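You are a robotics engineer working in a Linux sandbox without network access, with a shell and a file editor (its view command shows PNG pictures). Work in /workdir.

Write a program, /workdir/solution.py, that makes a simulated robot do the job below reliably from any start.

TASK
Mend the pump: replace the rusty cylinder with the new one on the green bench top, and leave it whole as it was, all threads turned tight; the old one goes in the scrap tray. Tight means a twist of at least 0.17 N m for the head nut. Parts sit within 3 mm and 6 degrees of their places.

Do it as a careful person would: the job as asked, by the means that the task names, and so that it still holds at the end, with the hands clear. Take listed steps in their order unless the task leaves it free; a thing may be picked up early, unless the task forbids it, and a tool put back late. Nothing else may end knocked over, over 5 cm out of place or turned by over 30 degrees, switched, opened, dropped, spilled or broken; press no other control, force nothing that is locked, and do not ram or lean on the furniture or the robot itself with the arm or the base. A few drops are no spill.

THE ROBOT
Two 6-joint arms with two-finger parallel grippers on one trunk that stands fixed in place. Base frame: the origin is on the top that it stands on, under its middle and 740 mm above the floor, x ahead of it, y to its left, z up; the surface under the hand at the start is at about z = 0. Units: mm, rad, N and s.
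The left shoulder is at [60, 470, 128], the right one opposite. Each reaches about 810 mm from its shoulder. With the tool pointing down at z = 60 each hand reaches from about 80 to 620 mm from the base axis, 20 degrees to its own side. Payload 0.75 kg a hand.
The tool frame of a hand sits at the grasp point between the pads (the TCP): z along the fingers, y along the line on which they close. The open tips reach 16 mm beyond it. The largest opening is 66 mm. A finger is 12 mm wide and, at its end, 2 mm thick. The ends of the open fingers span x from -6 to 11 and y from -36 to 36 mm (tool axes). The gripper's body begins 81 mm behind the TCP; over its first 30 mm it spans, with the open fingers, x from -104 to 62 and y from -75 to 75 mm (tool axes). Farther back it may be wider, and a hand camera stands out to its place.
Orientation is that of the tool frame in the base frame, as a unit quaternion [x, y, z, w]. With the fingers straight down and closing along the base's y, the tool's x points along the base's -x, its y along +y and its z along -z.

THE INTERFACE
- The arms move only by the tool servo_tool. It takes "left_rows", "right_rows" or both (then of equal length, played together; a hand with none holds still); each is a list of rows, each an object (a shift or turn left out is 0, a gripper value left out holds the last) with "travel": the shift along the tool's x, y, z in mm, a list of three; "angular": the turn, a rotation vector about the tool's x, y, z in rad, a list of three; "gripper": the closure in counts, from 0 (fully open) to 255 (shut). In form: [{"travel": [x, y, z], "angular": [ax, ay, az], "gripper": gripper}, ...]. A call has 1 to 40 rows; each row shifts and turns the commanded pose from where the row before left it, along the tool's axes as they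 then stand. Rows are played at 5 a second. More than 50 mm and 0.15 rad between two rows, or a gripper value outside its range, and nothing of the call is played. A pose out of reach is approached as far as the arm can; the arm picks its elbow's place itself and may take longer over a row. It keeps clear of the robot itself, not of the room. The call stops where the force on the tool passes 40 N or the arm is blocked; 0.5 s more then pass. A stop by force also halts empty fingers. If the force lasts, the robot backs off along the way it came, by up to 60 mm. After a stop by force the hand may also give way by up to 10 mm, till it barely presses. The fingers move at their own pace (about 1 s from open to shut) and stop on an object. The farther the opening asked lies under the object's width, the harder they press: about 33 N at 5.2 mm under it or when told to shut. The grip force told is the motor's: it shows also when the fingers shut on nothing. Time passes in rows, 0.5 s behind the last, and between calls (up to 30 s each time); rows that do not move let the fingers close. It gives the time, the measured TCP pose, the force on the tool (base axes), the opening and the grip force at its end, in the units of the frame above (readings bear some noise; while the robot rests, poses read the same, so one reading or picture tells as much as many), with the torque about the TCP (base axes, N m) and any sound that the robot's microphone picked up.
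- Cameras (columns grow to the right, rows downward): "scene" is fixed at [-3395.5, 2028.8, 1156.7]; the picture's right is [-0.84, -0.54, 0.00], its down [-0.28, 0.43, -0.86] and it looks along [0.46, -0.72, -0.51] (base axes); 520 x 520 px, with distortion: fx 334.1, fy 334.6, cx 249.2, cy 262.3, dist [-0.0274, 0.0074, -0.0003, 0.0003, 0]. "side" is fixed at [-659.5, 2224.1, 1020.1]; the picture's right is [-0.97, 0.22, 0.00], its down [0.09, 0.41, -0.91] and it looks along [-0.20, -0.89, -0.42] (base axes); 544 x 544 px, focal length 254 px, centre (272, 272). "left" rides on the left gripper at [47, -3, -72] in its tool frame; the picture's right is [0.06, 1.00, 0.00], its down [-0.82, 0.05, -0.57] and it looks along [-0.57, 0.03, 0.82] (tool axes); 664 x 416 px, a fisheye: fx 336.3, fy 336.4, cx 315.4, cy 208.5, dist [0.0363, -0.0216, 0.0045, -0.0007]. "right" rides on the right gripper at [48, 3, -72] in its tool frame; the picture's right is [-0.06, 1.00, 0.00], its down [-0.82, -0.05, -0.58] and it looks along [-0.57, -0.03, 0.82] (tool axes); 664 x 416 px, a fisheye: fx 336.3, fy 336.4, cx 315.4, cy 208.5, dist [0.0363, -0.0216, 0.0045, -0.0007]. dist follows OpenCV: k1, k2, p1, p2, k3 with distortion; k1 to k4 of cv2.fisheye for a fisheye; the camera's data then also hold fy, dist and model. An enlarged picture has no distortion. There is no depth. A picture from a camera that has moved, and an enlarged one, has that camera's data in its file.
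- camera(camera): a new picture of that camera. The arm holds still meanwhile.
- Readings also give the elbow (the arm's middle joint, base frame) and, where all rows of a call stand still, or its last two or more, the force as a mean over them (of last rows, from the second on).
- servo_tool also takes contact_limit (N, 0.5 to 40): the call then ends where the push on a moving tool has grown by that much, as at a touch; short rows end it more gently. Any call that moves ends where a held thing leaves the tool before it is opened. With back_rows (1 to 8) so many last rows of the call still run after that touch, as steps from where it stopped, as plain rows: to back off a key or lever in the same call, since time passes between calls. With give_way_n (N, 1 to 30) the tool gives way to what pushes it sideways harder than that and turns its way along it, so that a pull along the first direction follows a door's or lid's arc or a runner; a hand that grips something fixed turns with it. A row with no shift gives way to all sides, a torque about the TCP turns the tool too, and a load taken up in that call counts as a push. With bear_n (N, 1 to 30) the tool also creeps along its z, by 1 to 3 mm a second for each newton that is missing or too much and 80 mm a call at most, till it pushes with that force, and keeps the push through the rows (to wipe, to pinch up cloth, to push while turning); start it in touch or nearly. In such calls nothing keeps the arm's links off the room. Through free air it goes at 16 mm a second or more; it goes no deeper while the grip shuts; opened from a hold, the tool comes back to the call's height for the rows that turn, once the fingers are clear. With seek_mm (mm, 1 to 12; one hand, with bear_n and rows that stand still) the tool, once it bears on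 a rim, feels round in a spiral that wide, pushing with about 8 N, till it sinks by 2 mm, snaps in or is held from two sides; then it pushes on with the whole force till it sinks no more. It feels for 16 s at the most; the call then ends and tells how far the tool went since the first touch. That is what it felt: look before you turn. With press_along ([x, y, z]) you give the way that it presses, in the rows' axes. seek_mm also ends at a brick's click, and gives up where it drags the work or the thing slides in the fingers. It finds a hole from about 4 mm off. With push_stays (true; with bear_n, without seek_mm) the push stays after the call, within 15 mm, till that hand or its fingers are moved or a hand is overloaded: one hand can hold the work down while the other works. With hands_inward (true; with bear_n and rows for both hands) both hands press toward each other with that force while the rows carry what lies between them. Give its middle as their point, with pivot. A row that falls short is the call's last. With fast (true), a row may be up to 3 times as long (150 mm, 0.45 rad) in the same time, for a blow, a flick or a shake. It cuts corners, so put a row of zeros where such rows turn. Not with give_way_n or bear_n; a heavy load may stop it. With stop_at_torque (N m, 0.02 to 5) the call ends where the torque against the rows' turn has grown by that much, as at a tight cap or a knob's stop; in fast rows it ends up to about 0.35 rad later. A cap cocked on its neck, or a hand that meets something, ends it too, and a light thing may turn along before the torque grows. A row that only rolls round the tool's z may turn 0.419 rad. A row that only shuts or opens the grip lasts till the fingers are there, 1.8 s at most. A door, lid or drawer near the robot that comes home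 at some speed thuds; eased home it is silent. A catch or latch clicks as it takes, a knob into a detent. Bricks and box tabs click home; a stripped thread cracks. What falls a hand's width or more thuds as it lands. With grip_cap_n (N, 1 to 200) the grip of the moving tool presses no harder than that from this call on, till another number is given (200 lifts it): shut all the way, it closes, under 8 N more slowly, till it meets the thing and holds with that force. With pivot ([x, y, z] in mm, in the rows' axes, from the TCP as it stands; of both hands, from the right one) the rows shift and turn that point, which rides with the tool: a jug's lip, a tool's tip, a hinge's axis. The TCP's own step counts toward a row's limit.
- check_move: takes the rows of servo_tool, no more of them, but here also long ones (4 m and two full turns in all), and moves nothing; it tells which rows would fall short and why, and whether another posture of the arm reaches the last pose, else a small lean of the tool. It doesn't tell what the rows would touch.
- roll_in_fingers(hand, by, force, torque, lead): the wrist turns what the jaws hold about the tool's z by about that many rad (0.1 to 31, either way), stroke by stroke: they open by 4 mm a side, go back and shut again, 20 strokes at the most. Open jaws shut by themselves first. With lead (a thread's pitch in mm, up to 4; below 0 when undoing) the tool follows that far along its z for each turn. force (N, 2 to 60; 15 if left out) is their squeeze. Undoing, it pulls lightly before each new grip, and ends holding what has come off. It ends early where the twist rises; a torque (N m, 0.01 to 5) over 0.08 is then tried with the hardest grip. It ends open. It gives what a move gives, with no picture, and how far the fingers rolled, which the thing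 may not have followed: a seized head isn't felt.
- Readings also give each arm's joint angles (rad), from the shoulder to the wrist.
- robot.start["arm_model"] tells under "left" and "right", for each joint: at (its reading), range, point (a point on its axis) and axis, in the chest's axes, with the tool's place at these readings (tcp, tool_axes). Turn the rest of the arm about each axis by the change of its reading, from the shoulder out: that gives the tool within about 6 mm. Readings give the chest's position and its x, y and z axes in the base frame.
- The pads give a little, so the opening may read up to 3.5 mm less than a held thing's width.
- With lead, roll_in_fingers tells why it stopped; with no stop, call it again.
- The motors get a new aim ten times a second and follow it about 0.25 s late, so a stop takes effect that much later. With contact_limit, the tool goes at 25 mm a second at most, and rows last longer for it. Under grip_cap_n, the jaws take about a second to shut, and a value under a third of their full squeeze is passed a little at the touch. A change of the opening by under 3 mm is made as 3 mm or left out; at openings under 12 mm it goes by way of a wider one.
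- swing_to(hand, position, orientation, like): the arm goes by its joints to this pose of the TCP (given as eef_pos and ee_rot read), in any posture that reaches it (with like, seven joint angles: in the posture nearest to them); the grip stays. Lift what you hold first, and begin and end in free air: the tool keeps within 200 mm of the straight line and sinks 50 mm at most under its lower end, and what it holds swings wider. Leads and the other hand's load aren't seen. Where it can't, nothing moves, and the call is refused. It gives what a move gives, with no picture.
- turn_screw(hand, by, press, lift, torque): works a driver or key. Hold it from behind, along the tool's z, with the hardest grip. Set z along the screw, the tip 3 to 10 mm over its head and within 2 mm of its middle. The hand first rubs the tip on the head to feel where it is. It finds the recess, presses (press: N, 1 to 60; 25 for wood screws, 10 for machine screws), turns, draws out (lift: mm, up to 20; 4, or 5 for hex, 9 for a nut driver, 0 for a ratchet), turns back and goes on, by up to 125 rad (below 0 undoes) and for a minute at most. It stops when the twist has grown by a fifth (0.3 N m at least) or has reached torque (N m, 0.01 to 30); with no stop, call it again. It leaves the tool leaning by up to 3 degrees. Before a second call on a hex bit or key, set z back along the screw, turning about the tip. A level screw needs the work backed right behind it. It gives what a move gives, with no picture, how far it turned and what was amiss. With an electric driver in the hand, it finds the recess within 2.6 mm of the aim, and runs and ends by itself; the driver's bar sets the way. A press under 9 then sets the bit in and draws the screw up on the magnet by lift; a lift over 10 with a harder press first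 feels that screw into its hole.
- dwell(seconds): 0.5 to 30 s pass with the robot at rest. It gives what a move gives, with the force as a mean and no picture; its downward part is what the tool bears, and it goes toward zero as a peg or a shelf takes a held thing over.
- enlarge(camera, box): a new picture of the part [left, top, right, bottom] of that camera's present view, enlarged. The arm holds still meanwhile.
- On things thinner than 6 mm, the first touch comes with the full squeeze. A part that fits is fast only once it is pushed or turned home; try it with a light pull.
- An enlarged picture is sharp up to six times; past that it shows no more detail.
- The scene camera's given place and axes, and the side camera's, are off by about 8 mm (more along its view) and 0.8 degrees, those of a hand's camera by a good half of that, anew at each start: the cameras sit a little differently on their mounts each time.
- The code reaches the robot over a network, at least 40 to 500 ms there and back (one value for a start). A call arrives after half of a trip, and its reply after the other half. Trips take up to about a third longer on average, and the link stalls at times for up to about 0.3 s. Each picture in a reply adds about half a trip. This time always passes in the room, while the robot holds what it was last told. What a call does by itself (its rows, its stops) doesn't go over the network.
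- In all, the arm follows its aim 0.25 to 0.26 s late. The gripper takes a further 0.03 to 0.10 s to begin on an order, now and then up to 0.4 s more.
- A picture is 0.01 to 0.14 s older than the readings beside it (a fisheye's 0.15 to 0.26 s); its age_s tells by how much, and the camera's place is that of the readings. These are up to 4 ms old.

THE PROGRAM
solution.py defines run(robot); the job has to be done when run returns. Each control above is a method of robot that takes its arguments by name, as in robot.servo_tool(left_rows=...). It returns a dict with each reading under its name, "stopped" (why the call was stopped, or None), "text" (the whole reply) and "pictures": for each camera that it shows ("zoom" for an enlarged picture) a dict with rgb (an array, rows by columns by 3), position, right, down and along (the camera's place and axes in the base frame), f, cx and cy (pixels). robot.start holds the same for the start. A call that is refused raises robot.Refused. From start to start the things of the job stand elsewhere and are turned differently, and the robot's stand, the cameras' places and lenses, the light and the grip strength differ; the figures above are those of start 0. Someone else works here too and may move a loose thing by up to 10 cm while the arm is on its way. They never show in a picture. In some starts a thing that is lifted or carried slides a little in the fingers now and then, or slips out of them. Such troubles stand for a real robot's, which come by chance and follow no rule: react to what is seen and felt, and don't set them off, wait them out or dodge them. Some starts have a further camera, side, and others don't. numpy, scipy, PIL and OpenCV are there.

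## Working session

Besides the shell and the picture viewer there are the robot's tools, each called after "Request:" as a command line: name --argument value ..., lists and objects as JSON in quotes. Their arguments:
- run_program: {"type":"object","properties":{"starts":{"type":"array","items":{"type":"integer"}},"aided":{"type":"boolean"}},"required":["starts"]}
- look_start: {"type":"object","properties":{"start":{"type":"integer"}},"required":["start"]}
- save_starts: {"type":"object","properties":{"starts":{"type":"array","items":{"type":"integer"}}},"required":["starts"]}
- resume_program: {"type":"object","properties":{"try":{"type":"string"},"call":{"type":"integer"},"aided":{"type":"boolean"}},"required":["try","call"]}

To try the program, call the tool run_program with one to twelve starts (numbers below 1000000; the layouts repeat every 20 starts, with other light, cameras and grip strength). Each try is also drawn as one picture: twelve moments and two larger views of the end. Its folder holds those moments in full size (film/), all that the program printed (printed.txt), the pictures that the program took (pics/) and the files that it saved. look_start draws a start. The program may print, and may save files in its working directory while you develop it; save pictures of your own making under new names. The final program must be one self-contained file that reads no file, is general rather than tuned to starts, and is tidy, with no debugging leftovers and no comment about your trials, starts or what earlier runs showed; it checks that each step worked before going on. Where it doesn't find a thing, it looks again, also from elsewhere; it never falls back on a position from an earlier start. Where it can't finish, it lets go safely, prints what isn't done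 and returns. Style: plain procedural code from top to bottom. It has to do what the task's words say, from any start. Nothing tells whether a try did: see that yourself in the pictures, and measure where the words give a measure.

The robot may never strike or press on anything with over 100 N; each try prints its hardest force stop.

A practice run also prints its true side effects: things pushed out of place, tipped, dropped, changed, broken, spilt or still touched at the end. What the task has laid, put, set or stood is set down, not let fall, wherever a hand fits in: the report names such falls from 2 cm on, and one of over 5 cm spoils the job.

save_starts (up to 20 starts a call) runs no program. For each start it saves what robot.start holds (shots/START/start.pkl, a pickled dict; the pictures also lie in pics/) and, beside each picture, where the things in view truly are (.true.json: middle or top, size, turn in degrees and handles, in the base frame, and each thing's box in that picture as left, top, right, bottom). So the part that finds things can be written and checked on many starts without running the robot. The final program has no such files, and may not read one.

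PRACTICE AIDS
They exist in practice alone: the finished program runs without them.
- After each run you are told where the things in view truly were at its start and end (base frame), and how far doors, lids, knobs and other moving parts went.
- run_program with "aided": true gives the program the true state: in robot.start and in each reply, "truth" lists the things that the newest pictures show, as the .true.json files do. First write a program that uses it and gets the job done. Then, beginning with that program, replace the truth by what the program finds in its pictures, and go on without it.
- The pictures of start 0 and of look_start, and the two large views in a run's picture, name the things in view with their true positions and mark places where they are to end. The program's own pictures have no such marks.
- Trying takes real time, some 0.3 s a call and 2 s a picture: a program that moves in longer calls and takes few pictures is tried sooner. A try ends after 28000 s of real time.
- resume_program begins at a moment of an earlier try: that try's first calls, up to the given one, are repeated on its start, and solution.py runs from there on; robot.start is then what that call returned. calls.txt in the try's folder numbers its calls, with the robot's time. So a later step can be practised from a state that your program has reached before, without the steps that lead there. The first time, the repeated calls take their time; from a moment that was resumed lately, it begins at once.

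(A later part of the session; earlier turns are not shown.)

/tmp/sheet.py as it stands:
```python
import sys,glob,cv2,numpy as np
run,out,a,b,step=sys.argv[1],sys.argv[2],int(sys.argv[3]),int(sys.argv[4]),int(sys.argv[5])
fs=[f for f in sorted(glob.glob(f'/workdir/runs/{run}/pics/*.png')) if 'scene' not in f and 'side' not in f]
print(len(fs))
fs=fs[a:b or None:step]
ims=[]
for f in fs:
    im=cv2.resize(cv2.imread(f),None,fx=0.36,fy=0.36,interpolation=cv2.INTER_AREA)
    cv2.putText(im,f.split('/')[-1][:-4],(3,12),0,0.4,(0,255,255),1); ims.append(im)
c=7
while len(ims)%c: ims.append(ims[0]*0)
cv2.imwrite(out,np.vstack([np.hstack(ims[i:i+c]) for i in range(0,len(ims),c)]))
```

```bash
cd /workdir; cat src/f_survey.py; cat src/f_tfind.py; mkdir -p v; python3 /tmp/sheet.py 059_start320 v/x.png -56 0 1
```

```text
# ---------------------------------------------------------------- the bench

CELL = 5
CELLS = np.stack(np.meshgrid(span(380, CELL) + 60, span(680, CELL), 0, indexing="ij"), -1)[:, :, 0]
HAND_BODY = np.array([(0, -45, -100, 36), (0, 45, -100, 36), (45, 0, -82, 20), (-78, 0, -110, 32), (-40, 0, -125, 32),
                      (0, 0, -150, 42), (0, 0, -205, 45)])


def colours(picture, points):
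    """The colours at which points show; black where they do not."""
    pixels = project(picture, carry(inv(picture["eye"]), points))
    seen = in_view(picture, pixels)
    column, row = np.moveaxis(np.rint(pixels * seen[..., None]).astype(int), -1, 0)
    seen = seen & (picture["open"][row, column] > 0)
    return cv2.medianBlur(picture["rgb"], 5)[row, column] * seen[..., None].astype(float)


def greenness(picture):
    """How much greener than red each cell of the bench shows."""
    red, green, blue = np.moveaxis(colours(picture, CELLS), -1, 0)
    return green / (red + 1) * (green > 1.03 * blue) * (green > 30)


def map_bench(arm, pictures, things=()):
    """Note the cells that show bare or lie under things, and for each cell the distance to whatever else there is."""
    bench, greens = arm["bench"], np.array([greenness(picture) for picture in pictures])
    if "green" not in arm:
        arm["green"] = np.percentile(greens[greens > 0], 85)
    bench["bare"] |= (greens > 0.88 * arm["green"]).any(0)
    for shape in things:
        bench["bare"] |= gap_to(shape, CELLS + (0, 0, 2)) < 22
    whole = cv2.morphologyEx(bench["bare"].astype(np.uint8), cv2.MORPH_CLOSE, np.ones((7, 7)))
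    rear, front = np.flatnonzero(whole.sum(1) * CELL > 250)[[0, -1]]
    whole[front - 2:] = False
    whole[:rear + 2] = np.abs(CELLS[0, :, 1] - from_base(arm, np.eye(4))[1, 3]) > 90
    bench["free"] = cv2.distanceTransform(np.pad(whole, 1), cv2.DIST_L2, 5)[1:-1, 1:-1] * CELL
    bench["places"] = CELLS[rear + 10::3, ::3].reshape(-1, 3)
    bench["edge"], bench["wall"] = CELLS[[rear, front], 0, 0]


def free_at(arm, points):
    """How far points are from what is unknown, which counts as tall."""
    free = arm["bench"]["free"]
    cells = np.rint((points[..., :2] - CELLS[0, 0, :2]) / CELL).astype(int).clip(0, np.subtract(free.shape, 1))
    return free[cells[..., 0], cells[..., 1]]


def room_at(arm, points, *but):
    """How far points are from all things; each collision makes an arm keep farther from what is unknown."""
    gaps = [gap_to(shape, points) for shape in present(arm["scene"], *but)]
    return np.min([free_at(arm, points) - 8 * arm["stops"], *gaps], 0)


def hand_balls(opening):
    """The hand as balls in the tool's axes: middles and radii."""
    tip = np.array([(x, y, TIP, 0) for x in (-1.2, 3.7, 8.7) for y in (0, 2.5)])
    root = np.array([(x, y, -45, 0) for x in (-24, 0, 22) for y in (6, 30)])
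    finger = np.vstack([*np.linspace(tip, root, 7), (0, 24, -62, 26)]) + (0, opening / 2, 0, 0)
    return np.vstack([finger, finger * (1, -1, 1, 1), HAND_BODY])


def headroom(balls, poses):
    """How far above the bench balls that ride with the tool are at each of its poses."""
    return (carry(poses, balls[:, :3])[..., 2] - 1.15 * balls[:, 3]).min(-1)


def room_for(arm, balls, poses, *but):
    """How much room balls that ride with the tool have at each of its poses."""
    return (room_at(arm, carry(np.array(poses), balls[:, :3]), *but) - balls[:, 3]).min(1)


def rustiness(scene, pictures, side):
    """How much redder than green the wall of a head's cylinder shows."""
    wall = post(0, side * HEAD_Y, 27.8, range(CYLINDER_Z + 6, PLATE_Z - 8, 4))
    seen = np.vstack([colours(picture, wall[~hidden(wall, picture["eye"][:3, 3], present(scene))])
                      for picture in pictures])
    seen = seen[seen.any(1)]
    return np.median((seen[:, 0] - seen[:, 1]) / seen.sum(1))


# ---------------------------------------------------------------- getting about

def from_base(arm, pose):
    return nudge(arm["calibration"][:6]) @ pose


def outwards(arm, places):
    """The level way from the shoulder to places."""
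    return (places - carry(from_base(arm, np.eye(4)), arm["points"][0])) * (1, 1, 0)


def from_shoulder(arm, places):
    return norm(outwards(arm, places), axis=-1)


def heading(arm, pose):
    """The yaw of a pose, counted without a jump through all that the wrist can turn to."""
    return (yaw_of(pose) + arm["side"] + np.pi) % (2 * np.pi) - np.pi - arm["side"]


def between(arm, start, end):
    """Evenly spaced poses from one pose to another, turning the way that the wrist can."""
    yaws = heading(arm, start), heading(arm, end)
    first, last = (stepped(pose, np.eye(6)[5] * -yaw) for pose, yaw in zip((start, end), yaws))
    step = gap(first, last)
    count = int(max(norm(step[:3]) / 30, norm(step[3:]) / 0.12, abs(yaws[1] - yaws[0]) / 0.12)) + 1
    return [stepped(stepped(first, step * share), np.eye(6)[5] * np.interp(share, (0, 1), yaws))
            for share in np.linspace(0, 1, count + 1)]


def balls_with(shape, grip, opening):
    """The hand with a part in it."""
    return np.vstack([hand_balls(opening), np.pad(carry(grip, shape["corners"]), ((0, 0), (0, 1)))])


def balls_of(arm):
    return balls_with(arm["load"], arm["grip"], arm["opening"]) if arm["load"] else hand_balls(66)


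def raised(arm, pose, height):
    """A pose lifted to a height; far out the tool gets so high only if it leans."""
    if height <= pose[2, 3]:
        return pose
    pose = shifted(pose, z=height - pose[2, 3])
    axis = np.cross(outwards(arm, pose[:3, 3]), (0, 0, 1))
    for lean in (0, 0.15, 0.3, 0.45):
        leaned = stepped(pose, np.r_[0, 0, 0, lean * axis / norm(axis)])
        if joints_for(arm, shifted(leaned, z=15), arm["zero"]) is not None:
            return leaned
    return pose


def route(arm, start, end, balls, *but):
    """Poses that lead up, across and down again, clear of the wall and no higher than things are in the way."""
    if norm(end[:2, 3] - start[:2, 3]) < 20 and norm(gap(start, end)[3:]) < 0.2:
        return [end]
    for height in range(110, 300, 15):
        across = np.array(between(arm, raised(arm, start, height), raised(arm, end, height)))
        front = (carry(across, balls[:, :3])[..., 0] + balls[:, 3]).max(1)
        across[:, 0, 3] -= (front + 18 - arm["bench"]["wall"]).clip(0)
        if room_for(arm, balls, across, *but).min() > 17:
            break
    return [*across, end]


def reachable(arm, poses):
    """Whether the hand gets through the poses, with its forearm off the things and clear of the robot itself."""
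    path = joint_path(arm, poses, 45)
    if path is None:
        return False
    elbow, _, wrist = carry(from_base(arm, np.eye(4)), chain(arm, path[-1])[2][2:5])
    if min(gap_to(shape, np.linspace(elbow, wrist, 8)).min() for shape in present(arm["scene"])) < 45:
        return False
    rows = rows_through(arm, path[::-(len(path) // 12 + 1)][::-1], most=(1e3, 9))
    try:
        return "fall short" not in arm["robot"].check_move(**{arm["name"] + "_rows": rows})["text"]
    except arm["robot"].Refused:
        return False


def travel(arm, pose, pace=35, opening=None):
    move(arm, *route(arm, tool_pose(arm), pose, balls_of(arm)), pace=pace, opening=opening)


def stand_by(arm):
    """Take the hand up and out to its own side; where no straight way leads there, rear up and go by the joints."""
    pose = from_base(arm, hand_at((230, arm["side"] * 340, 320), -arm["side"] * 0.6))
    if norm(gap(tool_pose(arm), pose)[:3]) > 25:
        way = route(arm, tool_pose(arm), pose, balls_of(arm))
        path = joint_path(arm, way, 45)
        if path is None:
            path = joint_path(arm, way[:1], 30) or [arm["joints"]]
            reared = path[-1] - np.eye(6)[1] * np.clip(path[-1][1] + 0.3, 0, 0.6)
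            path += [*np.linspace(path[-1], reared, 10), *np.linspace(reared, joints_for(arm, pose, arm["zero"]), 30)]
        follow(arm, path)


def survey(arm):
    """Learn where the camera sits on the hand and the hand against the pump, and picture this side of the bench."""
    side = arm["side"]
    mounted = find_mount(arm, arm["robot"].start["pictures"][arm["name"]])
    for x, y, yaw in ((150, 190, 1.57), (170, 130, 1.2), (220, 200, 1.57), (130, 90, 0)):
        move(arm, hand_at((x, side * y, 325), -side * yaw), pace=45)
        picture = snapshot(arm)
        mounted = mounted or find_mount(arm, picture)
        place_eye(arm, picture)
        if mounted and find_pump(arm, picture):
            break
    else:
        raise Trouble(f"the {arm['name']} hand does not find the pump")
    pictures = []
    for x, y, z, yaw in ((0, 170, 290, 1.57), (-10, 130, 290, 0.8), (-25, 110, 300, 0)):
        move(arm, hand_at((x, side * y, z), -side * yaw), pace=45)
        pictures.append(look(arm, wide=True))
    for x, y, yaw, lean in ((60, 260, 0, -0.4), (220, 200, 0, 0), (275, 400, 1, -0.2), (190, 300, 2.6, 0)):
        move(arm, from_base(arm, hand_at((x, side * y, 320), -side * yaw, lean)), pace=45)
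        pictures.append(look(arm))
    stand_by(arm)
    return pictures


def look_around(arms, point, distances, count):
    """Pictures of a point from sides that lie as far apart as the hands' reach allows."""
    pictures = []
    for arm in sorted(arms, key=lambda arm: from_shoulder(arm, point)):
        sight = np.array((0.55, -0.25, 0.8) if arm["load"] else (0, -0.22, 1))
        poses = np.vstack([pose_of(point) @ ROUND[::2] @ hand_at((0, 0, 0), 0, lean)
                           @ pose_of(-carry(arm["mount"], sight * distance))
                           for distance in distances for lean in (-0.15, 0.1, 0.4, 0.7)])
        eyes = (poses @ arm["mount"])[:, :3, 3]
        blind = room_at(arm, np.linspace(point, eyes, 24)[2:]).min(0) <= 0
        worth = (room_for(arm, balls_of(arm), poses) > 20) * (1 - 0.7 * blind) * np.repeat([1, 0.7], len(poses) // 2)
        worth *= DICE.uniform(0.8, 1, len(poses))
        apart = 400 - 0.1 * norm(poses[:, :3, 3] - tool_pose(arm)[:3, 3], axis=1)
        while len(pictures) < count and (apart * worth > 20).any():
            index = (apart * worth).argmax()
            worth[index] = 0
            if joints_for(arm, poses[index], arm["zero"]) is not None:
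                stand_by(arm["other"])
                if reachable(arm, route(arm, tool_pose(arm), poses[index], balls_of(arm))):
                    travel(arm, poses[index], 45, None if arm["load"] else 66)
                    pictures.append(look(arm))
                    map_bench(arm, pictures[-1:])
                    apart = np.minimum(apart, norm(eyes - eyes[index], axis=1))
    return pictures


# ---------------------------------------------------------------- finding things

DIRECTIONS = Rotation.create_group("I").apply([[0.3, 0.1, 0.95]] * 60)


def outline_table(shape):
    """Points on a thing's outline as it shows from each direction, in an order that spreads the first few as well."""
    shape, table = {**shape, "pose": pose_of((0, 0, -shape["middle"])), "tumbled": True}, []
    for eye in 300 * DIRECTIONS:
        edges = outline(shape, eye)
        edges = edges[~hidden(edges[:, :3], eye, [shape])]
        table.append(edges[(np.arange(60) * 0.618 % 1 * len(edges)).astype(int)])
    return np.array(table, np.float32)


def edge_maps(picture, reach, warm):
    """For each of eight directions, how clearly such an edge lies within reach of a pixel, over what is usual there."""
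    if picture.get("maps for") != (reach, warm):
        doubled, maps = edge_directions(picture, 0.3), []
        if warm:
            red, green, blue = np.moveaxis(cv2.blur(picture["rgb"], (3, 3)).astype(float), -1, 0)
            reddish = (blue < 0.5 * red - 8) & (red > 0.9 * green)
            doubled = doubled * cv2.dilate(reddish.astype(float), np.ones((7, 7)))[..., None]
        clear = norm(doubled, axis=2) + 1e-6
        for angle in np.arange(8) * np.pi / 4:
            match = clear * ((doubled @ (np.cos(angle), np.sin(angle))) / clear).clip(0) ** 3
            match = cv2.GaussianBlur(cv2.dilate(match, np.ones((reach, reach))), (0, 0), 0.4 * reach)
            maps.append(np.rint(120 * (match - cv2.blur(match, (31, 31))) * picture["open"]).astype(np.int8))
        picture["maps"], picture["maps for"] = np.array(maps), (reach, warm)
    return picture["maps"]


def evidence(pictures, shape, poses, count, reach):
    """How well the pictures bear out each of many poses of a thing's middle."""
    total = []
    for part in np.array_split(poses, 1 + len(poses) * count // 100000):
        total.append(np.zeros(len(part)))
        for picture in pictures:
            view = (inv(picture["eye"]) @ part).astype(np.float32)
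            towards = np.einsum("nji,nj->ni", view[:, :3, :3], -view[:, :3, 3])
            edges = shape["table"][(towards @ DIRECTIONS.T).argmax(1), :count]
            pixels, along = edge_pixels(picture, carry(view, edges[..., :3]), edges[..., 3:] @ view[:, :3, :3].mT)
            seen = in_view(picture, pixels)
            column, row = np.moveaxis(np.rint(pixels * seen[..., None]).astype(int), -1, 0)
            direction = np.rint(np.arctan2(along[..., 1], along[..., 0]) * 8 / np.pi).astype(int) % 8
            total[-1] += (edge_maps(picture, reach, "warm" in shape)[direction, row, column] * seen).mean(1)
    return np.concatenate(total)


def jolted(poses, shift, turn):
    """Poses moved at random, each about its own origin."""
    new = poses.copy()
    new[:, :3, :3] = Rotation.from_rotvec(DICE.normal(0, 1, (len(poses), 3)) * turn).as_matrix() @ poses[:, :3, :3]
    new[:, :3, 3] += DICE.normal(0, 1, (len(poses), 3)) * shift
    return new


def ledges(shape):
    """Points on the upper sides of a thing."""
    corners = carry(shape["pose"], shape["corners"])
    points = grid(*map(np.arange, corners.min(0), corners.max(0) + 1, (CELL, CELL, 3)), 0, 0, 0)[:, :3]
    return points[(gap_to(shape, points) < 1) & (gap_to(shape, points + (0, 0, 3)) >= 1)]


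def resting_poses(scene, shape, point, spread):
    """Random poses of a thing's middle in which it lies near a point, on the bench or on the known things."""
    count = int(20000 + 1200 * spread)
    feet = np.vstack([CELLS.reshape(-1, 3), *map(ledges, present(scene, shape))])
    odds = (1 + (norm((feet - point)[:, :2], axis=1) / spread) ** 2) ** -3
    feet = DICE.choice(feet, count, p=odds / odds.sum())
    poses = np.array([pose_of(turn=(roll, 0, 0)) for roll in (0, 0, np.pi / 2, np.pi)])[DICE.integers(4, size=count)]
    poses = jolted(jolted(poses, 0, DICE.choice([0, 0.25], (count, 1))), (2, 2, 0), (0, 0, 9))
    corners = shape["corners"][ConvexHull(shape["corners"]).vertices] - (0, 0, shape["middle"])
    depth = -(poses[:, 2, :3] @ corners.T).min(1) * np.where(feet[:, 2] > 30, DICE.uniform(0.1, 1.2, count), 1)
    poses[:, :3, 3] += feet + np.outer(depth, (0, 0, 1))
    return poses


def poses_about(shape, pose, shift, turn, count=2000):
    """Random poses of a thing's middle round a pose of the thing."""
    return jolted(np.tile(pose @ pose_of((0, 0, shape["middle"])), (count, 1, 1)), shift, turn)


def vacant(scene, shape, poses):
    """Whether a thing's middle can have these poses, for all that is known of the other things."""
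    cores, taken = carry(poses, shape["core"][None] - (0, 0, shape["middle"]))[:, 0], []
    for other in present(scene, shape):
        taken.append(gap_to(other, cores) < -1.5)
        if other["kind"] == shape["kind"]:
            taken.append(norm(poses[:, :3, 3] - middle_of(other), axis=1) < 15)
    return ~np.any(taken, 0)


def distinct(poses, merits, count, apart):
    """The best poses, no two of them alike."""
    marks = np.c_[poses[:, :3, 3], apart * 1.5 * poses[:, :3, 2]]
    merits, chosen = merits.copy(), []
    while len(chosen) < count and merits.max() > -np.inf:
        chosen.append(merits.argmax())
        merits[norm(marks - marks[chosen[-1]], axis=1) < apart] = -np.inf
    return poses[chosen]


def pick_out(pictures, scene, shape, poses):
    """Refine the likeliest of many poses of a lost thing's middle; gives the fits, the best first."""
    size = np.ptp(shape["corners"], axis=0).max()
    poses = poses[vacant(scene, shape, poses) & ((poses[:, 2, 2] > 0.98) | (shape["kind"] != "tray"))]
    shape = {**shape, "table": outline_table(shape), "tumbled": True}
    poses = poses[np.argsort(-evidence(pictures, shape, poses, 12, 7))[:len(poses) // 15]]
    poses = distinct(poses, evidence(pictures, shape, poses, 40, 7), 150, 6 + size / 12)
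    for reach, keep in ((5, 40), (3, 8)):
        for shift in np.array([0.7, 0.5, 0.5, 0.3, 0.3, 0.2]) * reach:
            tries = np.vstack([poses, jolted(np.tile(poses, (30, 1, 1)), shift, 2.5 * shift / size)])
            merits = evidence(pictures, shape, tries, 60, reach).reshape(-1, len(poses))
            poses = tries[merits.argmax(0) * len(poses) + np.arange(len(poses))]
        poses = distinct(poses, merits.max(0), keep, 6 + size / 8)
    fits = []
    for pose in poses:
        shape["pose"] = pose @ pose_of((0, 0, -shape["middle"]))
        found = fit(pictures, [shape], present(scene), pose, [3, 3, 3, *[8 / size] * 3])
        found["share"] += 0.1 * ("mirrors" in shape)
        found.update(pose=found["motion"] @ shape["pose"], merit=found["count"] * (found["share"] - 0.4))
        found["part"] = found["count"] / len(outline(shape, pictures[0]["eye"][:3, 3])) / len(pictures)
        if vacant(scene, shape, (found["motion"] @ pose)[None]) and lowest(shape, found["pose"]) > -9:
            fits.append(found)
    return sorted(fits, key=lambda found: -found["merit"])


def look_closely(arms, shape, pose, pictures):
    """Check from near by whether a lost thing lies about at a pose, and note how it lies."""
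    scene, middle = arms[0]["scene"], middle_of(shape, pose)
    near = look_around(arms, middle, (230, 300), 3)
    poses = np.vstack([resting_poses(scene, shape, middle, 8), poses_about(shape, pose, 3, 0.08)])
    for found in pick_out(near if len(near) > 1 else near + pictures, scene, shape, poses)[:1]:
        say("closely", shape["kind"], len(near), f"{found['share']:.2f} {found['part']:.2f}", middle_of(shape, found["pose"]).round(), round(np.degrees(tilt_of(found["pose"]))))  # DEV
        truth(LAST[0], shape)  # DEV
        likely = len(near) > 1 and free_at(arms[0], middle_of(shape, found["pose"])) > 0
        if found["share"] > (0.55 if likely else 0.7) and found["part"] > 0.22:
            least_turned = min(found["pose"] @ shape["twins"], key=lambda pose: norm(gap(shape["pose"], pose)[3:]))
            shape.update(pose=least_turned, state="loose")
            come_to_rest(shape, 0.11)
            trace("found", DEV["arm"], (near or pictures)[-1], "", [shape])  # DEV
    return shape["state"] == "loose"


def hunt(arms, shape, point):
    """Search the bench and the pump round a point for a lost thing; gives whether it is found."""
    scene, tried = arms[0]["scene"], []
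    pictures = look_around(arms, point * (1, 1, 0.3), (400, 320), 4)
    perched = np.vstack([poses_about(shape, shape["seat"], (3, 3, 20), 0.1),
                         poses_about(shape, shape["seat"], (30, 25, 15), 0.4, 100000),
                         poses_about(shape, shifted(shape["pose"], z=-30), (15, 15, 30), 0.2, 10000)])
    guesses = [guess for poses in (resting_poses(scene, shape, point, 220), perched) if pictures
               for guess in pick_out(pictures, scene, shape, poses)]
    for guess in sorted(guesses, key=lambda guess: -guess["merit"]):
        middle = middle_of(shape, guess["pose"])
        say("  guess", shape["kind"], len(pictures), f"{guess['share']:.2f} {guess['part']:.2f}", middle.round(), round(np.degrees(tilt_of(guess["pose"]))))  # DEV
        if len(tried) < 3 and guess["share"] > 0.5 and all(norm(middle - other) > 25 for other in tried):
            tried.append(middle)
            if look_closely(arms, shape, guess["pose"], pictures):
                return True
    return False


def hunt_everywhere(arms, shape):
    """Search all parts of the bench for a lost thing, the nearest first."""
    points = carry(from_base(arms[0], np.eye(4)), block((0, 290), (-270, 0, 270), [0]))
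    for point in sorted(points, key=lambda point: norm(point - middle_of(shape))):
        if hunt(arms, shape, point):
            return
    raise Trouble(f"the {shape['kind']} is not found")


def see_standing(scene, pictures, shape):
    """Search pictures of the whole bench for a thing that stands upright on it; gives whether it is found."""
    places = CELLS[(np.abs(CELLS[..., 1]) < 520) & (gap_to(scene["body"], CELLS + (0, 0, 4)) > 20)]
    places = np.repeat(places, 8 if len(shape["twins"]) < len(ROUND) else 1, 0)
    poses = np.tile(pose_of((0, 0, shape["middle"])), (len(places), 1, 1))
    poses[:, :3, 3] += places
    for found in pick_out(pictures, scene, shape, jolted(poses, 0, (0, 0, 9))):
        say("  standing", shape["kind"], f"{found['share']:.2f} {found['count']}", middle_of(shape, found["pose"]).round(), round(np.degrees(tilt_of(found["pose"]))))  # DEV
        shape["pose"] = found["pose"]
        come_to_rest(shape, 0.2)
        if agrees(found) and found["count"] > 100 and not shape["tumbled"] and abs(lowest(shape)) < 15:
            shape.update(state="loose", pose=shifted(shape["pose"], z=-lowest(shape)))
            return True
    return False


123
```

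View /workdir/v/x.png

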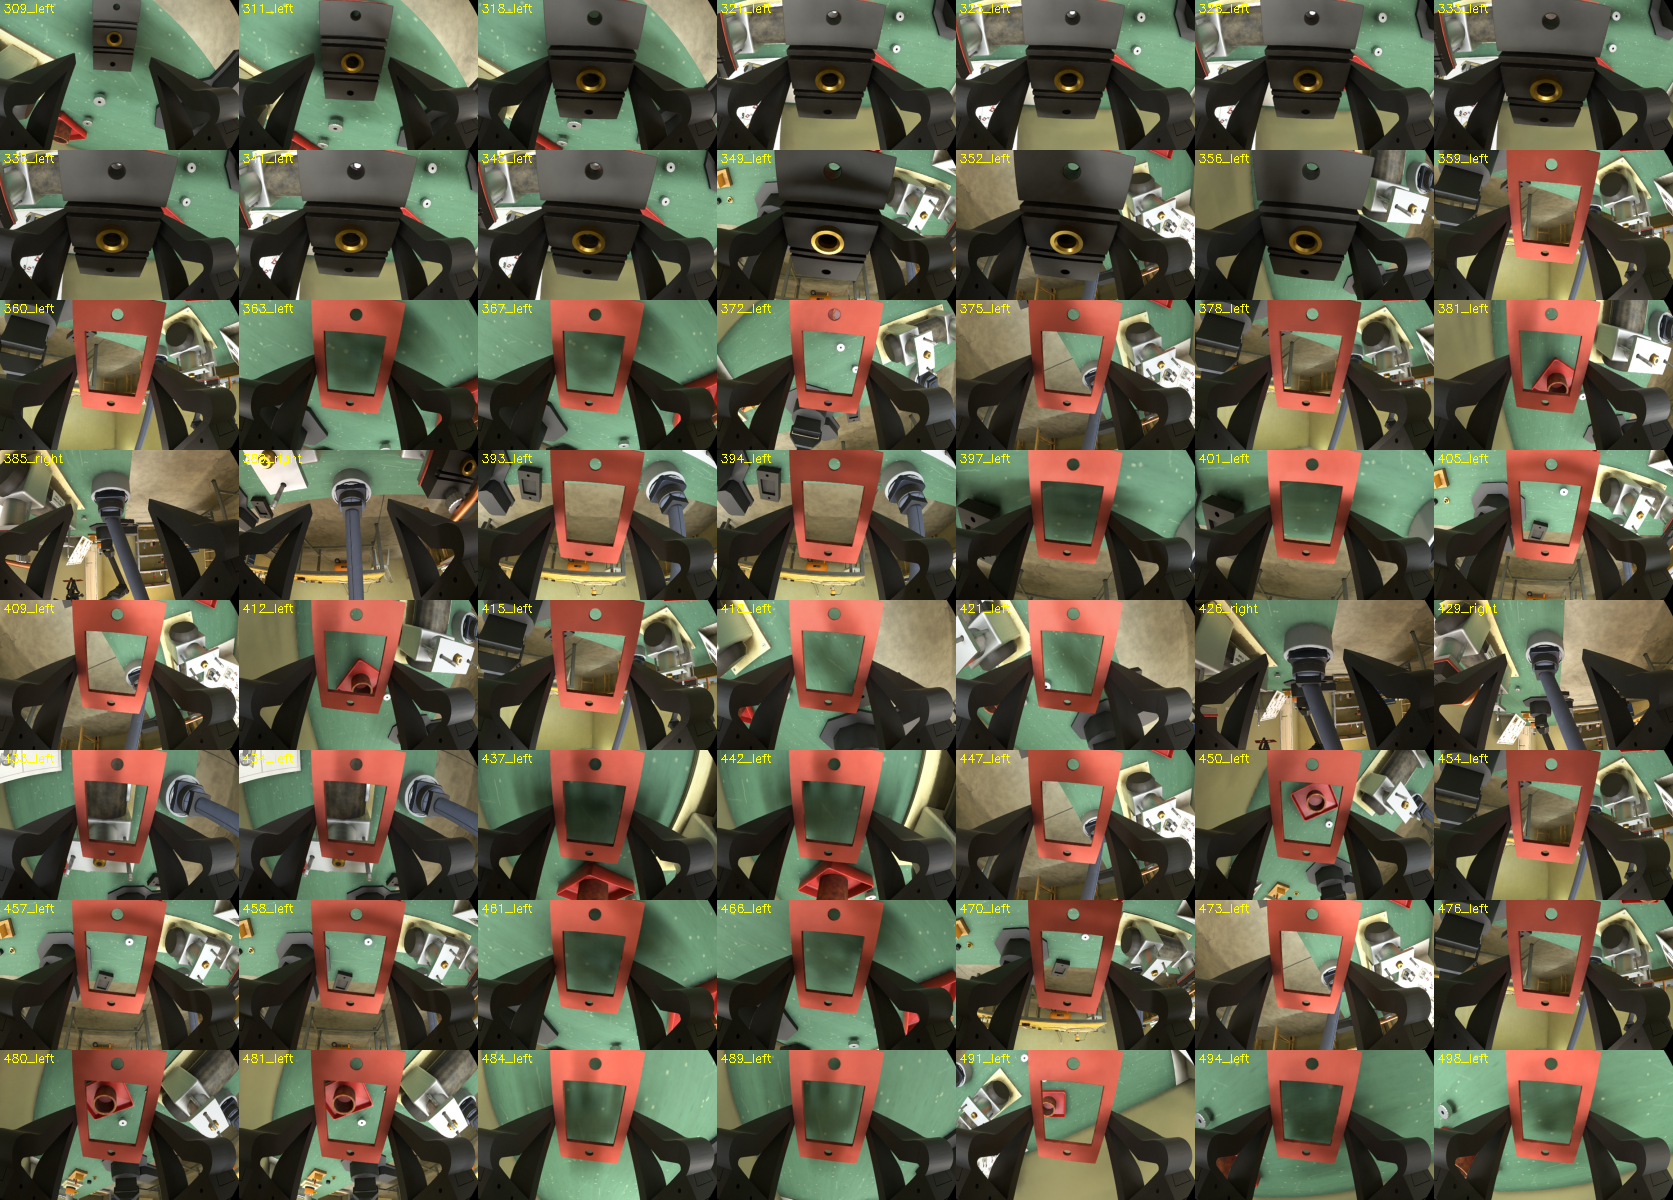

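```bash
cd /workdir; python3 - <<'E'
import cv2,numpy as np
ids=[318,321,325,328,333,336,341,345,349]
ims=[]
for i in ids:
    im=cv2.imread(f'runs/059_start320/pics/{i:03d}_left.png')
    im=cv2.resize(im,None,fx=0.8,fy=0.8); im=np.clip(im.astype(float)*1.5,0,255).astype(np.uint8)
    cv2.putText(im,str(i),(3,15),0,0.6,(0,255,255),2); ims.append(im)
cv2.imwrite('v/x.png',np.vstack([np.hstack(ims[i:i+3]) for i in range(0,9,3)]))
E
cat runs/059_start320/pics/345_left.json; sed -n 280,345p runs/059_start320/calls.txt | tr '\n' ';'; grep -n "rider\|bare" src/[a-c]_*.py; ls runs/059_start320
```

```text
{"position": [126.1, 70.4, 278.8], "right": [-0.0109, 0.9975, -0.0705], "down": [0.7707, 0.0533, 0.635], "along": [0.6372, -0.0473, -0.7693], "f": 336.3, "cx": 315.4, "cy": 208.5, "fy": 336.4, "dist": [0.0363, -0.0216, 0.0045, -0.0007], "model": "fisheye", "age_s": 0.189}280 687.3 s camera;281 689.3 s servo_tool;282 691.0 s servo_tool;283 692.9 s servo_tool;284 696.2 s servo_tool;285 696.6 s camera;286 700.8 s servo_tool;287 704.3 s servo_tool;288 707.6 s servo_tool;289 709.5 s servo_tool;290 709.9 s camera;291 713.0 s servo_tool;292 713.4 s camera;293 715.4 s servo_tool;294 717.1 s servo_tool;295 718.8 s servo_tool;296 721.5 s servo_tool;297 721.9 s camera;298 726.1 s servo_tool;299 728.2 s servo_tool;300 730.8 s servo_tool;301 731.2 s camera;302 735.3 s servo_tool;303 735.8 s check_move;304 742.3 s servo_tool;305 742.7 s camera;306 743.4 s check_move;307 747.1 s servo_tool;308 747.6 s camera;309 748.3 s check_move;310 756.5 s servo_tool;311 756.9 s camera;312 757.5 s check_move;313 766.5 s servo_tool;314 767.0 s camera;315 773.3 s camera;316 774.5 s check_move;317 778.0 s servo_tool;318 778.4 s camera;319 781.7 s servo_tool;320 783.8 s servo_tool;321 786.1 s servo_tool;322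 786.6 s camera;323 792.7 s servo_tool;324 793.2 s check_move;325 800.3 s servo_tool;326 800.8 s camera;327 801.5 s check_move;328 806.2 s servo_tool;329 806.6 s camera;330 807.4 s check_move;331 811.4 s servo_tool;332 811.8 s camera;333 812.5 s check_move;334 821.5 s servo_tool;335 821.9 s camera;336 833.4 s servo_tool;337 833.9 s check_move;338 838.8 s servo_tool;339 839.2 s camera;340 840.0 s check_move;341 845.8 s servo_tool;342 846.2 s camera;343 853.2 s servo_tool;344 853.8 s check_move;345 860.1 s servo_tool;src/b_shapes.py:172:def stack(base, rider):
src/b_shapes.py:174:    base["bare"], base["rider"], rider["state"] = {key: base[key] for key in FORM}, rider, "riding"
src/b_shapes.py:176:        base[key] = base[key] + rider[key] if isinstance(base[key], list) else np.vstack([base[key], rider[key]])
src/b_shapes.py:180:    """Note that a thing is no longer where it was thought to be, nor its rider sure to be on it."""
src/b_shapes.py:182:    if "bare" in shape:
src/b_shapes.py:183:        shape.update(shape.pop("bare"))
src/b_shapes.py:184:        shape["rider"].update(state="lost", pose=shape["pose"])
calls.txt
film
film.png
pics
printed.txt
solution.py[ WARN:0@0.021] global loadsave.cpp:275 findDecoder imread_('runs/059_start320/pics/325_left.png'): can't open/read file: check file path/integrity
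Traceback (most recent call last):
  File "<stdin>", line 6, in <module>
cv2.error: OpenCV(4.12.0) /io/opencv/modules/imgproc/src/resize.cpp:4208: error: (-215:Assertion failed) !ssize.empty() in function 'resize'
```

View /workdir/v/x.png

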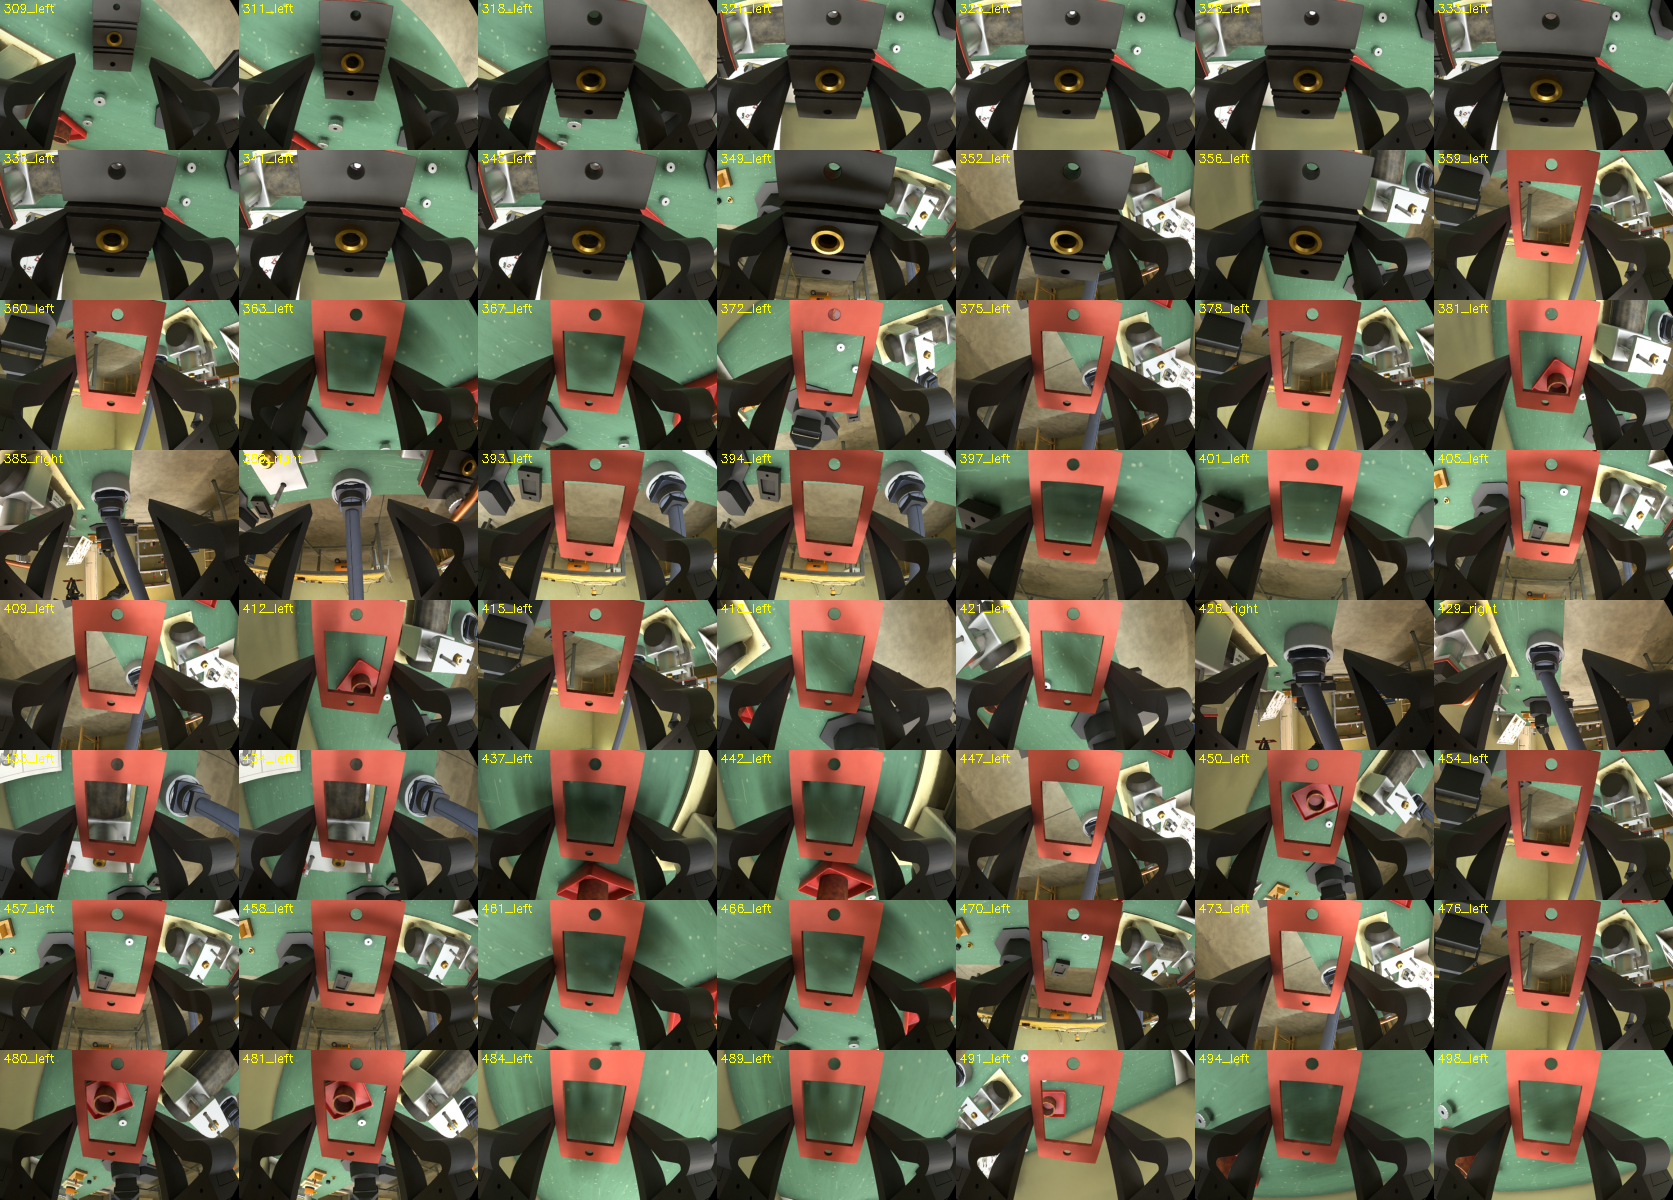

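```bash
cd /workdir; cat src/b_shapes.py
```

```text
# ---------------------------------------------------------------- shapes
# A thing has edges (points with tangents), rods (round bars, seen by their outline) and convex solids; its sides and
# barrels are further edges and rods, which count only when it may have fallen over. Its state is "fixed" on the pump,
# "loose", "held", "lost", or "riding" on another part. Of a part are also known the width and the height at which the
# fingertips pinch it, and the turns that leave it looking the same (its twins). A "warm" thing is red, rusty or of
# brass or copper; one that "mirrors" the bench shows only a part of its outline.

HEAD_Y, STUD_X, STUD_TOP, PISTON_TOP = 95, 39, 194, 133
CYLINDER_Z, PLATE_Z, GASKET_Z, NUT_Z, PORT_TOP, PIPE_Z = 100, 150, 158, 184, 189, 224
NUT_H, THREAD, PITCH, LEG = 20, 6.3, 1.0, 48
TIP = 16
FORM = ("edges", "rods", "sides", "barrels", "solids", "corners")
ROUND = np.array([upright((0, 0, 0), yaw) for yaw in np.arange(24) * np.pi / 12])
TWOFOLD = ROUND[::12]


def line(start, end, count):
    start, end = np.array(start, float), np.array(end, float)
    points = np.linspace(start, end, count + 2)[1:-1]
    return np.c_[points, np.tile((end - start) / norm(end - start), (count, 1))]


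def ring(x, y, z, radius, count):
    angle = np.arange(count) * 2 * np.pi / count
    cos, sin = np.cos(angle), np.sin(angle)
    return np.c_[x + radius * cos, y + radius * sin, z + 0 * cos, -sin, cos, 0 * cos]


def oblong(x, y, z, spacing):
    corners = [(-x, -y, z), (x, -y, z), (x, y, z), (-x, y, z)]
    return [line(a, b, int(norm(np.subtract(a, b)) / spacing)) for a, b in zip(corners, corners[1:] + corners[:1])]


def block(xs, ys, zs):
    return np.array([(x, y, z) for x in xs for y in ys for z in zs])


def post(x, y, radius, zs):
    return np.vstack([ring(x, y, z, radius, 16)[:, :3] for z in zs])


def uprights(x, y, low, high, count):
    return [line((a, b, low), (a, b, high), count) for a in (-x, x) for b in (-y, y)]


def holes(z):
    return [ring(x, 0, z, 3.95, 16) for x in (-STUD_X, STUD_X)]


def barrel(low, high, radius, count):
    return (0, 0, low), (0, 0, high), radius, count


def thing(kind, pose, edges, solids, rods=(), sides=(), barrels=(), **facts):
    planes = [np.unique(ConvexHull(points).equations.round(5), axis=0) for points in solids]
    return {"kind": kind, "pose": pose, "seat": pose, "state": "loose", "edges": np.vstack(edges), "rods": list(rods),
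            "sides": list(sides), "barrels": list(barrels), "solids": planes, "tumbled": False,
            "corners": np.unique(np.vstack(solids), axis=0), "core": solids[0].mean(0), **facts}


def pump_body():
    edges = oblong(65.1, 170.1, 8, 6) + [ring(x, y, 8.5, 3.5, 8) for x in (-55, 55) for y in (-158, 158)]
    motor = post(0, 52, 45, (-160, 160))[:, [0, 2, 1]]
    solids = [block((-65, 65), (-170, 170), (0, 8)), motor, block((-50, -40), (-40, 40), (30, 72))]
    rods = []
    for y in (-HEAD_Y, HEAD_Y):
        edges += [ring(0, y, PISTON_TOP, 19.5, 28), ring(0, y, 128.2, 22, 28), ring(0, y, 133.3, 3.55, 12)]
        solids += [block((-48, 48), (y - 34, y + 34), (8, CYLINDER_Z)), post(0, y, 20, (116, 132))]
        for x in (-STUD_X, STUD_X):
            edges.append(ring(x, y, STUD_TOP + 0.2, 2, 16))
            solids.append(post(x, y, 2.9, (CYLINDER_Z, STUD_TOP - 0.5)))
            rods.append(((x, y, CYLINDER_Z + 3), (x, y, STUD_TOP), 2.95, 18))
    return thing("body", np.eye(4), edges, solids, rods)


def cylinder_shape(pose):
    edges = [ring(0, 0, 50, 27.55, 48), ring(0, 0, 50, 23.95, 24), ring(0, 0, 48.5, 22.45, 48)]
    sides = [edge * (1, 1, -1, 1, 1, 1) + (0, 0, 50, 0, 0, 0) for edge in edges]
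    profile = ((-0.2, 24.2), (-0.2, 27.5), (1.6, 22.6), (48.4, 22.6), (50.2, 24.2), (50.2, 27.5))
    wall = np.stack([ring(0, 0, z, radius, 12)[:, :3] for z, radius in profile], 1)
    solids = [np.vstack(pair) for pair in zip(wall, np.roll(wall, 1, 0))]
    return thing("cylinder", pose, edges, solids, sides=sides, barrels=[barrel(0, 50, 27.55, 12)],
                 width=54.6, pinch=30, middle=25, twins=ROUND, reversible=True)


def plate_shape(pose):
    sides = [*oblong(50, 27.95, 0, 4), *holes(0), *uprights(50, 27.95, 0, 8, 2),
             ring(0, 0, 8, 9.6, 36), ring(0, 0, 0, 5, 12)]
    return thing("plate", pose, oblong(50, 27.95, 8, 4) + holes(8), [block((-50, 50), (-28, 28), (0, 8))], sides=sides,
                 width=55.5, thickness=7, pinch=3, middle=4, twins=TWOFOLD)


def valve_shape(pose):
    """The origin is that of the plate in whose pocket the valve sits."""
    edges = [ring(0, 0, 18.2, 3.95, 24)]
    sides = [ring(0, 0, 18, 7, 16), ring(0, 0, 16, 9, 24), ring(0, 0, 4.4, 8.6, 24)]
    solids = [np.vstack([post(0, 0, 8.8, (4, 16)), post(0, 0, 7, [18])])]
    return thing("valve", pose, edges, solids, sides=sides, barrels=[barrel(5, 16, 9, 5)],
                 width=17.5, thickness=13, pinch=9.5, middle=11, twins=ROUND, warm=True)


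def gasket_shape(pose):
    edges = [*oblong(51.15, 29.2, 0, 6), *oblong(27, 21, 4, 4), *holes(4)]
    sides = [*oblong(51.15, 29.2, 4, 6), *oblong(27, 21, 0, 6), *holes(0)]
    solids = [block(xs, ys, (-0.5, 4)) for side in (-1, 1) for xs, ys in (
        ((-51.2, 51.2), (side * 21, side * 29.2)), ((side * 27, side * 51.2), (-29.2, 29.2)))]
    return thing("gasket", pose, edges, solids, sides=sides, warm=True, reversible=True,
                 width=57.9, thickness=3, ends=(39.1, 23.8), pinch=0, middle=2, twins=TWOFOLD)


def cover_shape(pose):
    """The origin is that of the gasket on which the cover sits."""
    edges = [ring(0, 0, 31.2, 9.6, 24)]
    for side in (-1, 1):
        edges += [line((side * 50, -28, 26), (side * 50, 28, 26), 16), ring(side * STUD_X, 0, 26, 4, 16)]
        for a, b in ((-50, -22.6), (-12.6, 12.6), (22.6, 50)):
            edges.append(line((a, side * 27.95, 26), (b, side * 27.95, 26), 7))
        for x in (12.55, 15.65, 19.55, 22.65):
            edges.append(line((side * x, -28, 26), (side * x, 28, 26), 8))
    sides = [*oblong(50, 27.95, 4, 4), *oblong(24, 19.5, 4, 5), *holes(4), *uprights(50, 27.95, 4, 26, 5)]
    solids = [block((-50, 50), (-28, 28), (4, 26)), post(0, 0, 9.5, (15, 31))]
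    return thing("cover", pose, edges, solids, sides=sides,
                 width=55.5, thickness=21.5, pinch=12, middle=15, twins=TWOFOLD)


def nut_shape(pose):
    edges = [ring(0, 0, NUT_H + 0.2, 11.55, 36), ring(0, 0, NUT_H + 0.2, 3.2, 20)]
    sides = [ring(0, 0, 9.8, 11.55, 36), ring(0, 0, 0, 7.5, 24), ring(0, 0, 0, 3.8, 14)]
    solids = [post(0, 0, 12.3, (10, NUT_H)), post(0, 0, 7.5, (0, 10))]
    return thing("nut", pose, edges, solids, sides=sides, barrels=[barrel(10, NUT_H, 12.2, 5), barrel(0, 10, 7.5, 5)],
                 width=22.6, pinch=5, middle=15, twins=ROUND, rough=0.4)


def pipe_shape(pose):
    """The origin is in the middle of the bar, which runs along x; the legs point down."""
    bend = 15
    rods = [((bend - HEAD_Y, 0, 0), (HEAD_Y - bend, 0, 0), 5, 36)]
    edges, solids = [], [post(0, 0, 5.1, np.linspace(-88, 88, 9))[:, [2, 0, 1]]]
    for side in (-1, 1):
        arc = [(side * (HEAD_Y - bend + bend * np.sin(a)), 0, bend * (np.cos(a) - 1)) for a in np.arange(5) * np.pi / 8]
        rods += [(start, end, 5, 2) for start, end in zip(arc, arc[1:])]
        rods.append((arc[-1], (side * HEAD_Y, 0, -LEG), 5, 12))
        edges.append(ring(side * HEAD_Y, 0, -LEG, 5, 12))
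        solids.append(post(side * HEAD_Y, 0, 5.1, (-LEG - 0.5, -8)))
    return thing("pipe", pose, edges, solids, rods, width=7.7, pinch=-10, middle=0, twins=TWOFOLD, warm=True)


def tray_shape(pose):
    solids = [block((-60, 60), (-50, 50), (0, 4))]
    for side in (-1, 1):
        solids += [block((side * 57, side * 60), (-50, 50), (0, 25)), block((-60, 60), (side * 47, side * 50), (0, 25))]
    edges = np.vstack([*oblong(59.9, 49.9, 24.9, 5), *oblong(56.9, 46.9, 24.9, 5), *oblong(59.9, 49.9, 0.5, 8)])
    straight = (np.abs(edges[:, :2]) < (52, 42)).any(1)
    return thing("tray", pose, [edges[straight]], solids, middle=12, twins=TWOFOLD, warm=True, rough=0.5)


def finger_shape(opening, pose):
    edges, solids = [], []
    for side in (-1, 1):
        flip = np.array([1, side, 1])
        out = np.array([0, opening / 2, 0])
        for a, b, count in (((7, -0.1, TIP), (0.5, -0.1, TIP), 8), ((-1.17, -0.1, TIP), (-23.1, 6.07, -45), 30),
                            ((8.65, 2, TIP), (16, 17.53, -20), 16)):
            edges.append(line((a + out) * flip, (b + out) * flip, count))
        blade = [(9.7, -0.8, 17), (-2.2, -0.8, 17), (9.7, 3, 17), (-2.2, 3, 17),
                 (22.5, 5.4, -45), (-24.5, 5.4, -45), (22.5, 30, -45), (-24.5, 30, -45)]
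        solids.append((blade + out) * flip)
        solids.append(block((-25, 33), (side * (opening / 2 + 4.5), side * (opening / 2 + 45)), (-80, -42)))
    return thing("fingers", pose, edges, solids)


def stack(base, rider):
    """Make one shape of a part and the one that rides on it; a grip on the lower one lifts both."""
    base["bare"], base["rider"], rider["state"] = {key: base[key] for key in FORM}, rider, "riding"
    for key in FORM:
        base[key] = base[key] + rider[key] if isinstance(base[key], list) else np.vstack([base[key], rider[key]])


def lose(shape):
    """Note that a thing is no longer where it was thought to be, nor its rider sure to be on it."""
    shape["state"] = "lost"
    if "bare" in shape:
        shape.update(shape.pop("bare"))
        shape["rider"].update(state="lost", pose=shape["pose"])


def come_to_rest(shape, within):
    """Note whether a thing stands upright or has fallen over, and take the plainest of its like poses."""
    pose, down, is_round = shape["pose"], pose_of((0, 0, -shape["middle"])), len(shape["twins"]) == len(ROUND)
    if "reversible" in shape and pose[2, 2] < 0:
        pose = pose @ inv(down) @ pose_of(turn=(np.pi, 0, 0)) @ down
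    shape["tumbled"] = tilt_of(pose) > within
    if not shape["tumbled"]:
        pose = upright(middle_of(shape, pose), 0 if is_round else np.arctan2(pose[1, 0], pose[0, 0])) @ down
        pose = shifted(pose, z=-lowest(shape, pose) * (abs(lowest(shape, pose)) < 3.5))
    elif is_round:
        pose = pose @ upright((0, 0, 0), np.arctan2(pose[2, 1], pose[2, 0]))
    shape["pose"] = pose


def whole_pump():
    scene = {"body": pump_body(), "pipe": pipe_shape(upright((0, 0, PIPE_Z), np.pi / 2))}
    for side in (-1, 1):
        for shape, x, z in ((cylinder_shape, 0, CYLINDER_Z), (plate_shape, 0, PLATE_Z), (valve_shape, 0, PLATE_Z),
                            (gasket_shape, 0, GASKET_Z), (cover_shape, 0, GASKET_Z)):
            part = shape(upright((x, side * HEAD_Y, z)))
            scene[part["kind"], side] = part
        for end in (-1, 1):
            scene["nut", side, end] = {**nut_shape(upright((end * STUD_X, side * HEAD_Y, NUT_Z))), "screwed": True}
    for shape in scene.values():
        shape["state"] = "fixed"
    for side in (-1, 1):
        stack(scene["plate", side], scene["valve", side])
        stack(scene["gasket", side], scene["cover", side])
    return scene


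def rusty_side(scene):
    return 1 if "warm" in scene["cylinder", 1] else -1


def present(scene, *but):
    """The things whose places are known."""
    return [shape for shape in scene.values()
            if shape["state"] in ("fixed", "loose") and not any(shape is other for other in but)]


def lowest(shape, pose=None):
    return carry(shape["pose"] if pose is None else pose, shape["corners"])[..., 2].min(-1)


def gap_to(shape, points):
    """About how far points lie outside a thing."""
    local = carry(inv(shape["pose"]), points)
    gaps = np.maximum(shape["corners"].min(0) - local, local - shape["corners"].max(0)).max(-1)
    near = gaps < 40
    gaps[near] = np.min([(local[near] @ planes[:, :3].T + planes[:, 3]).max(-1) for planes in shape["solids"]], 0)
    return gaps


def middle_of(shape, pose=None):
    return carry(shape["pose"] if pose is None else pose, np.array([0, 0, shape["middle"]]))


def seated(shape):
    """Whether a part sits in its place on the pump; a cover that sits low has no gasket under it."""
    miss = shape["pose"][:3, 3] - shape["seat"][:3, 3]
    turned = abs(np.sin(yaw_of(shape["pose"]) - yaw_of(shape["seat"]))) > 0.07 and len(shape["twins"]) < len(ROUND)
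    sunk = miss[2] < -1.8 and shape["kind"] in ("gasket", "cover")
    return shape["state"] != "lost" and norm(miss) < 3 and tilt_of(shape["pose"]) < 0.06 and not (turned or sunk)
```

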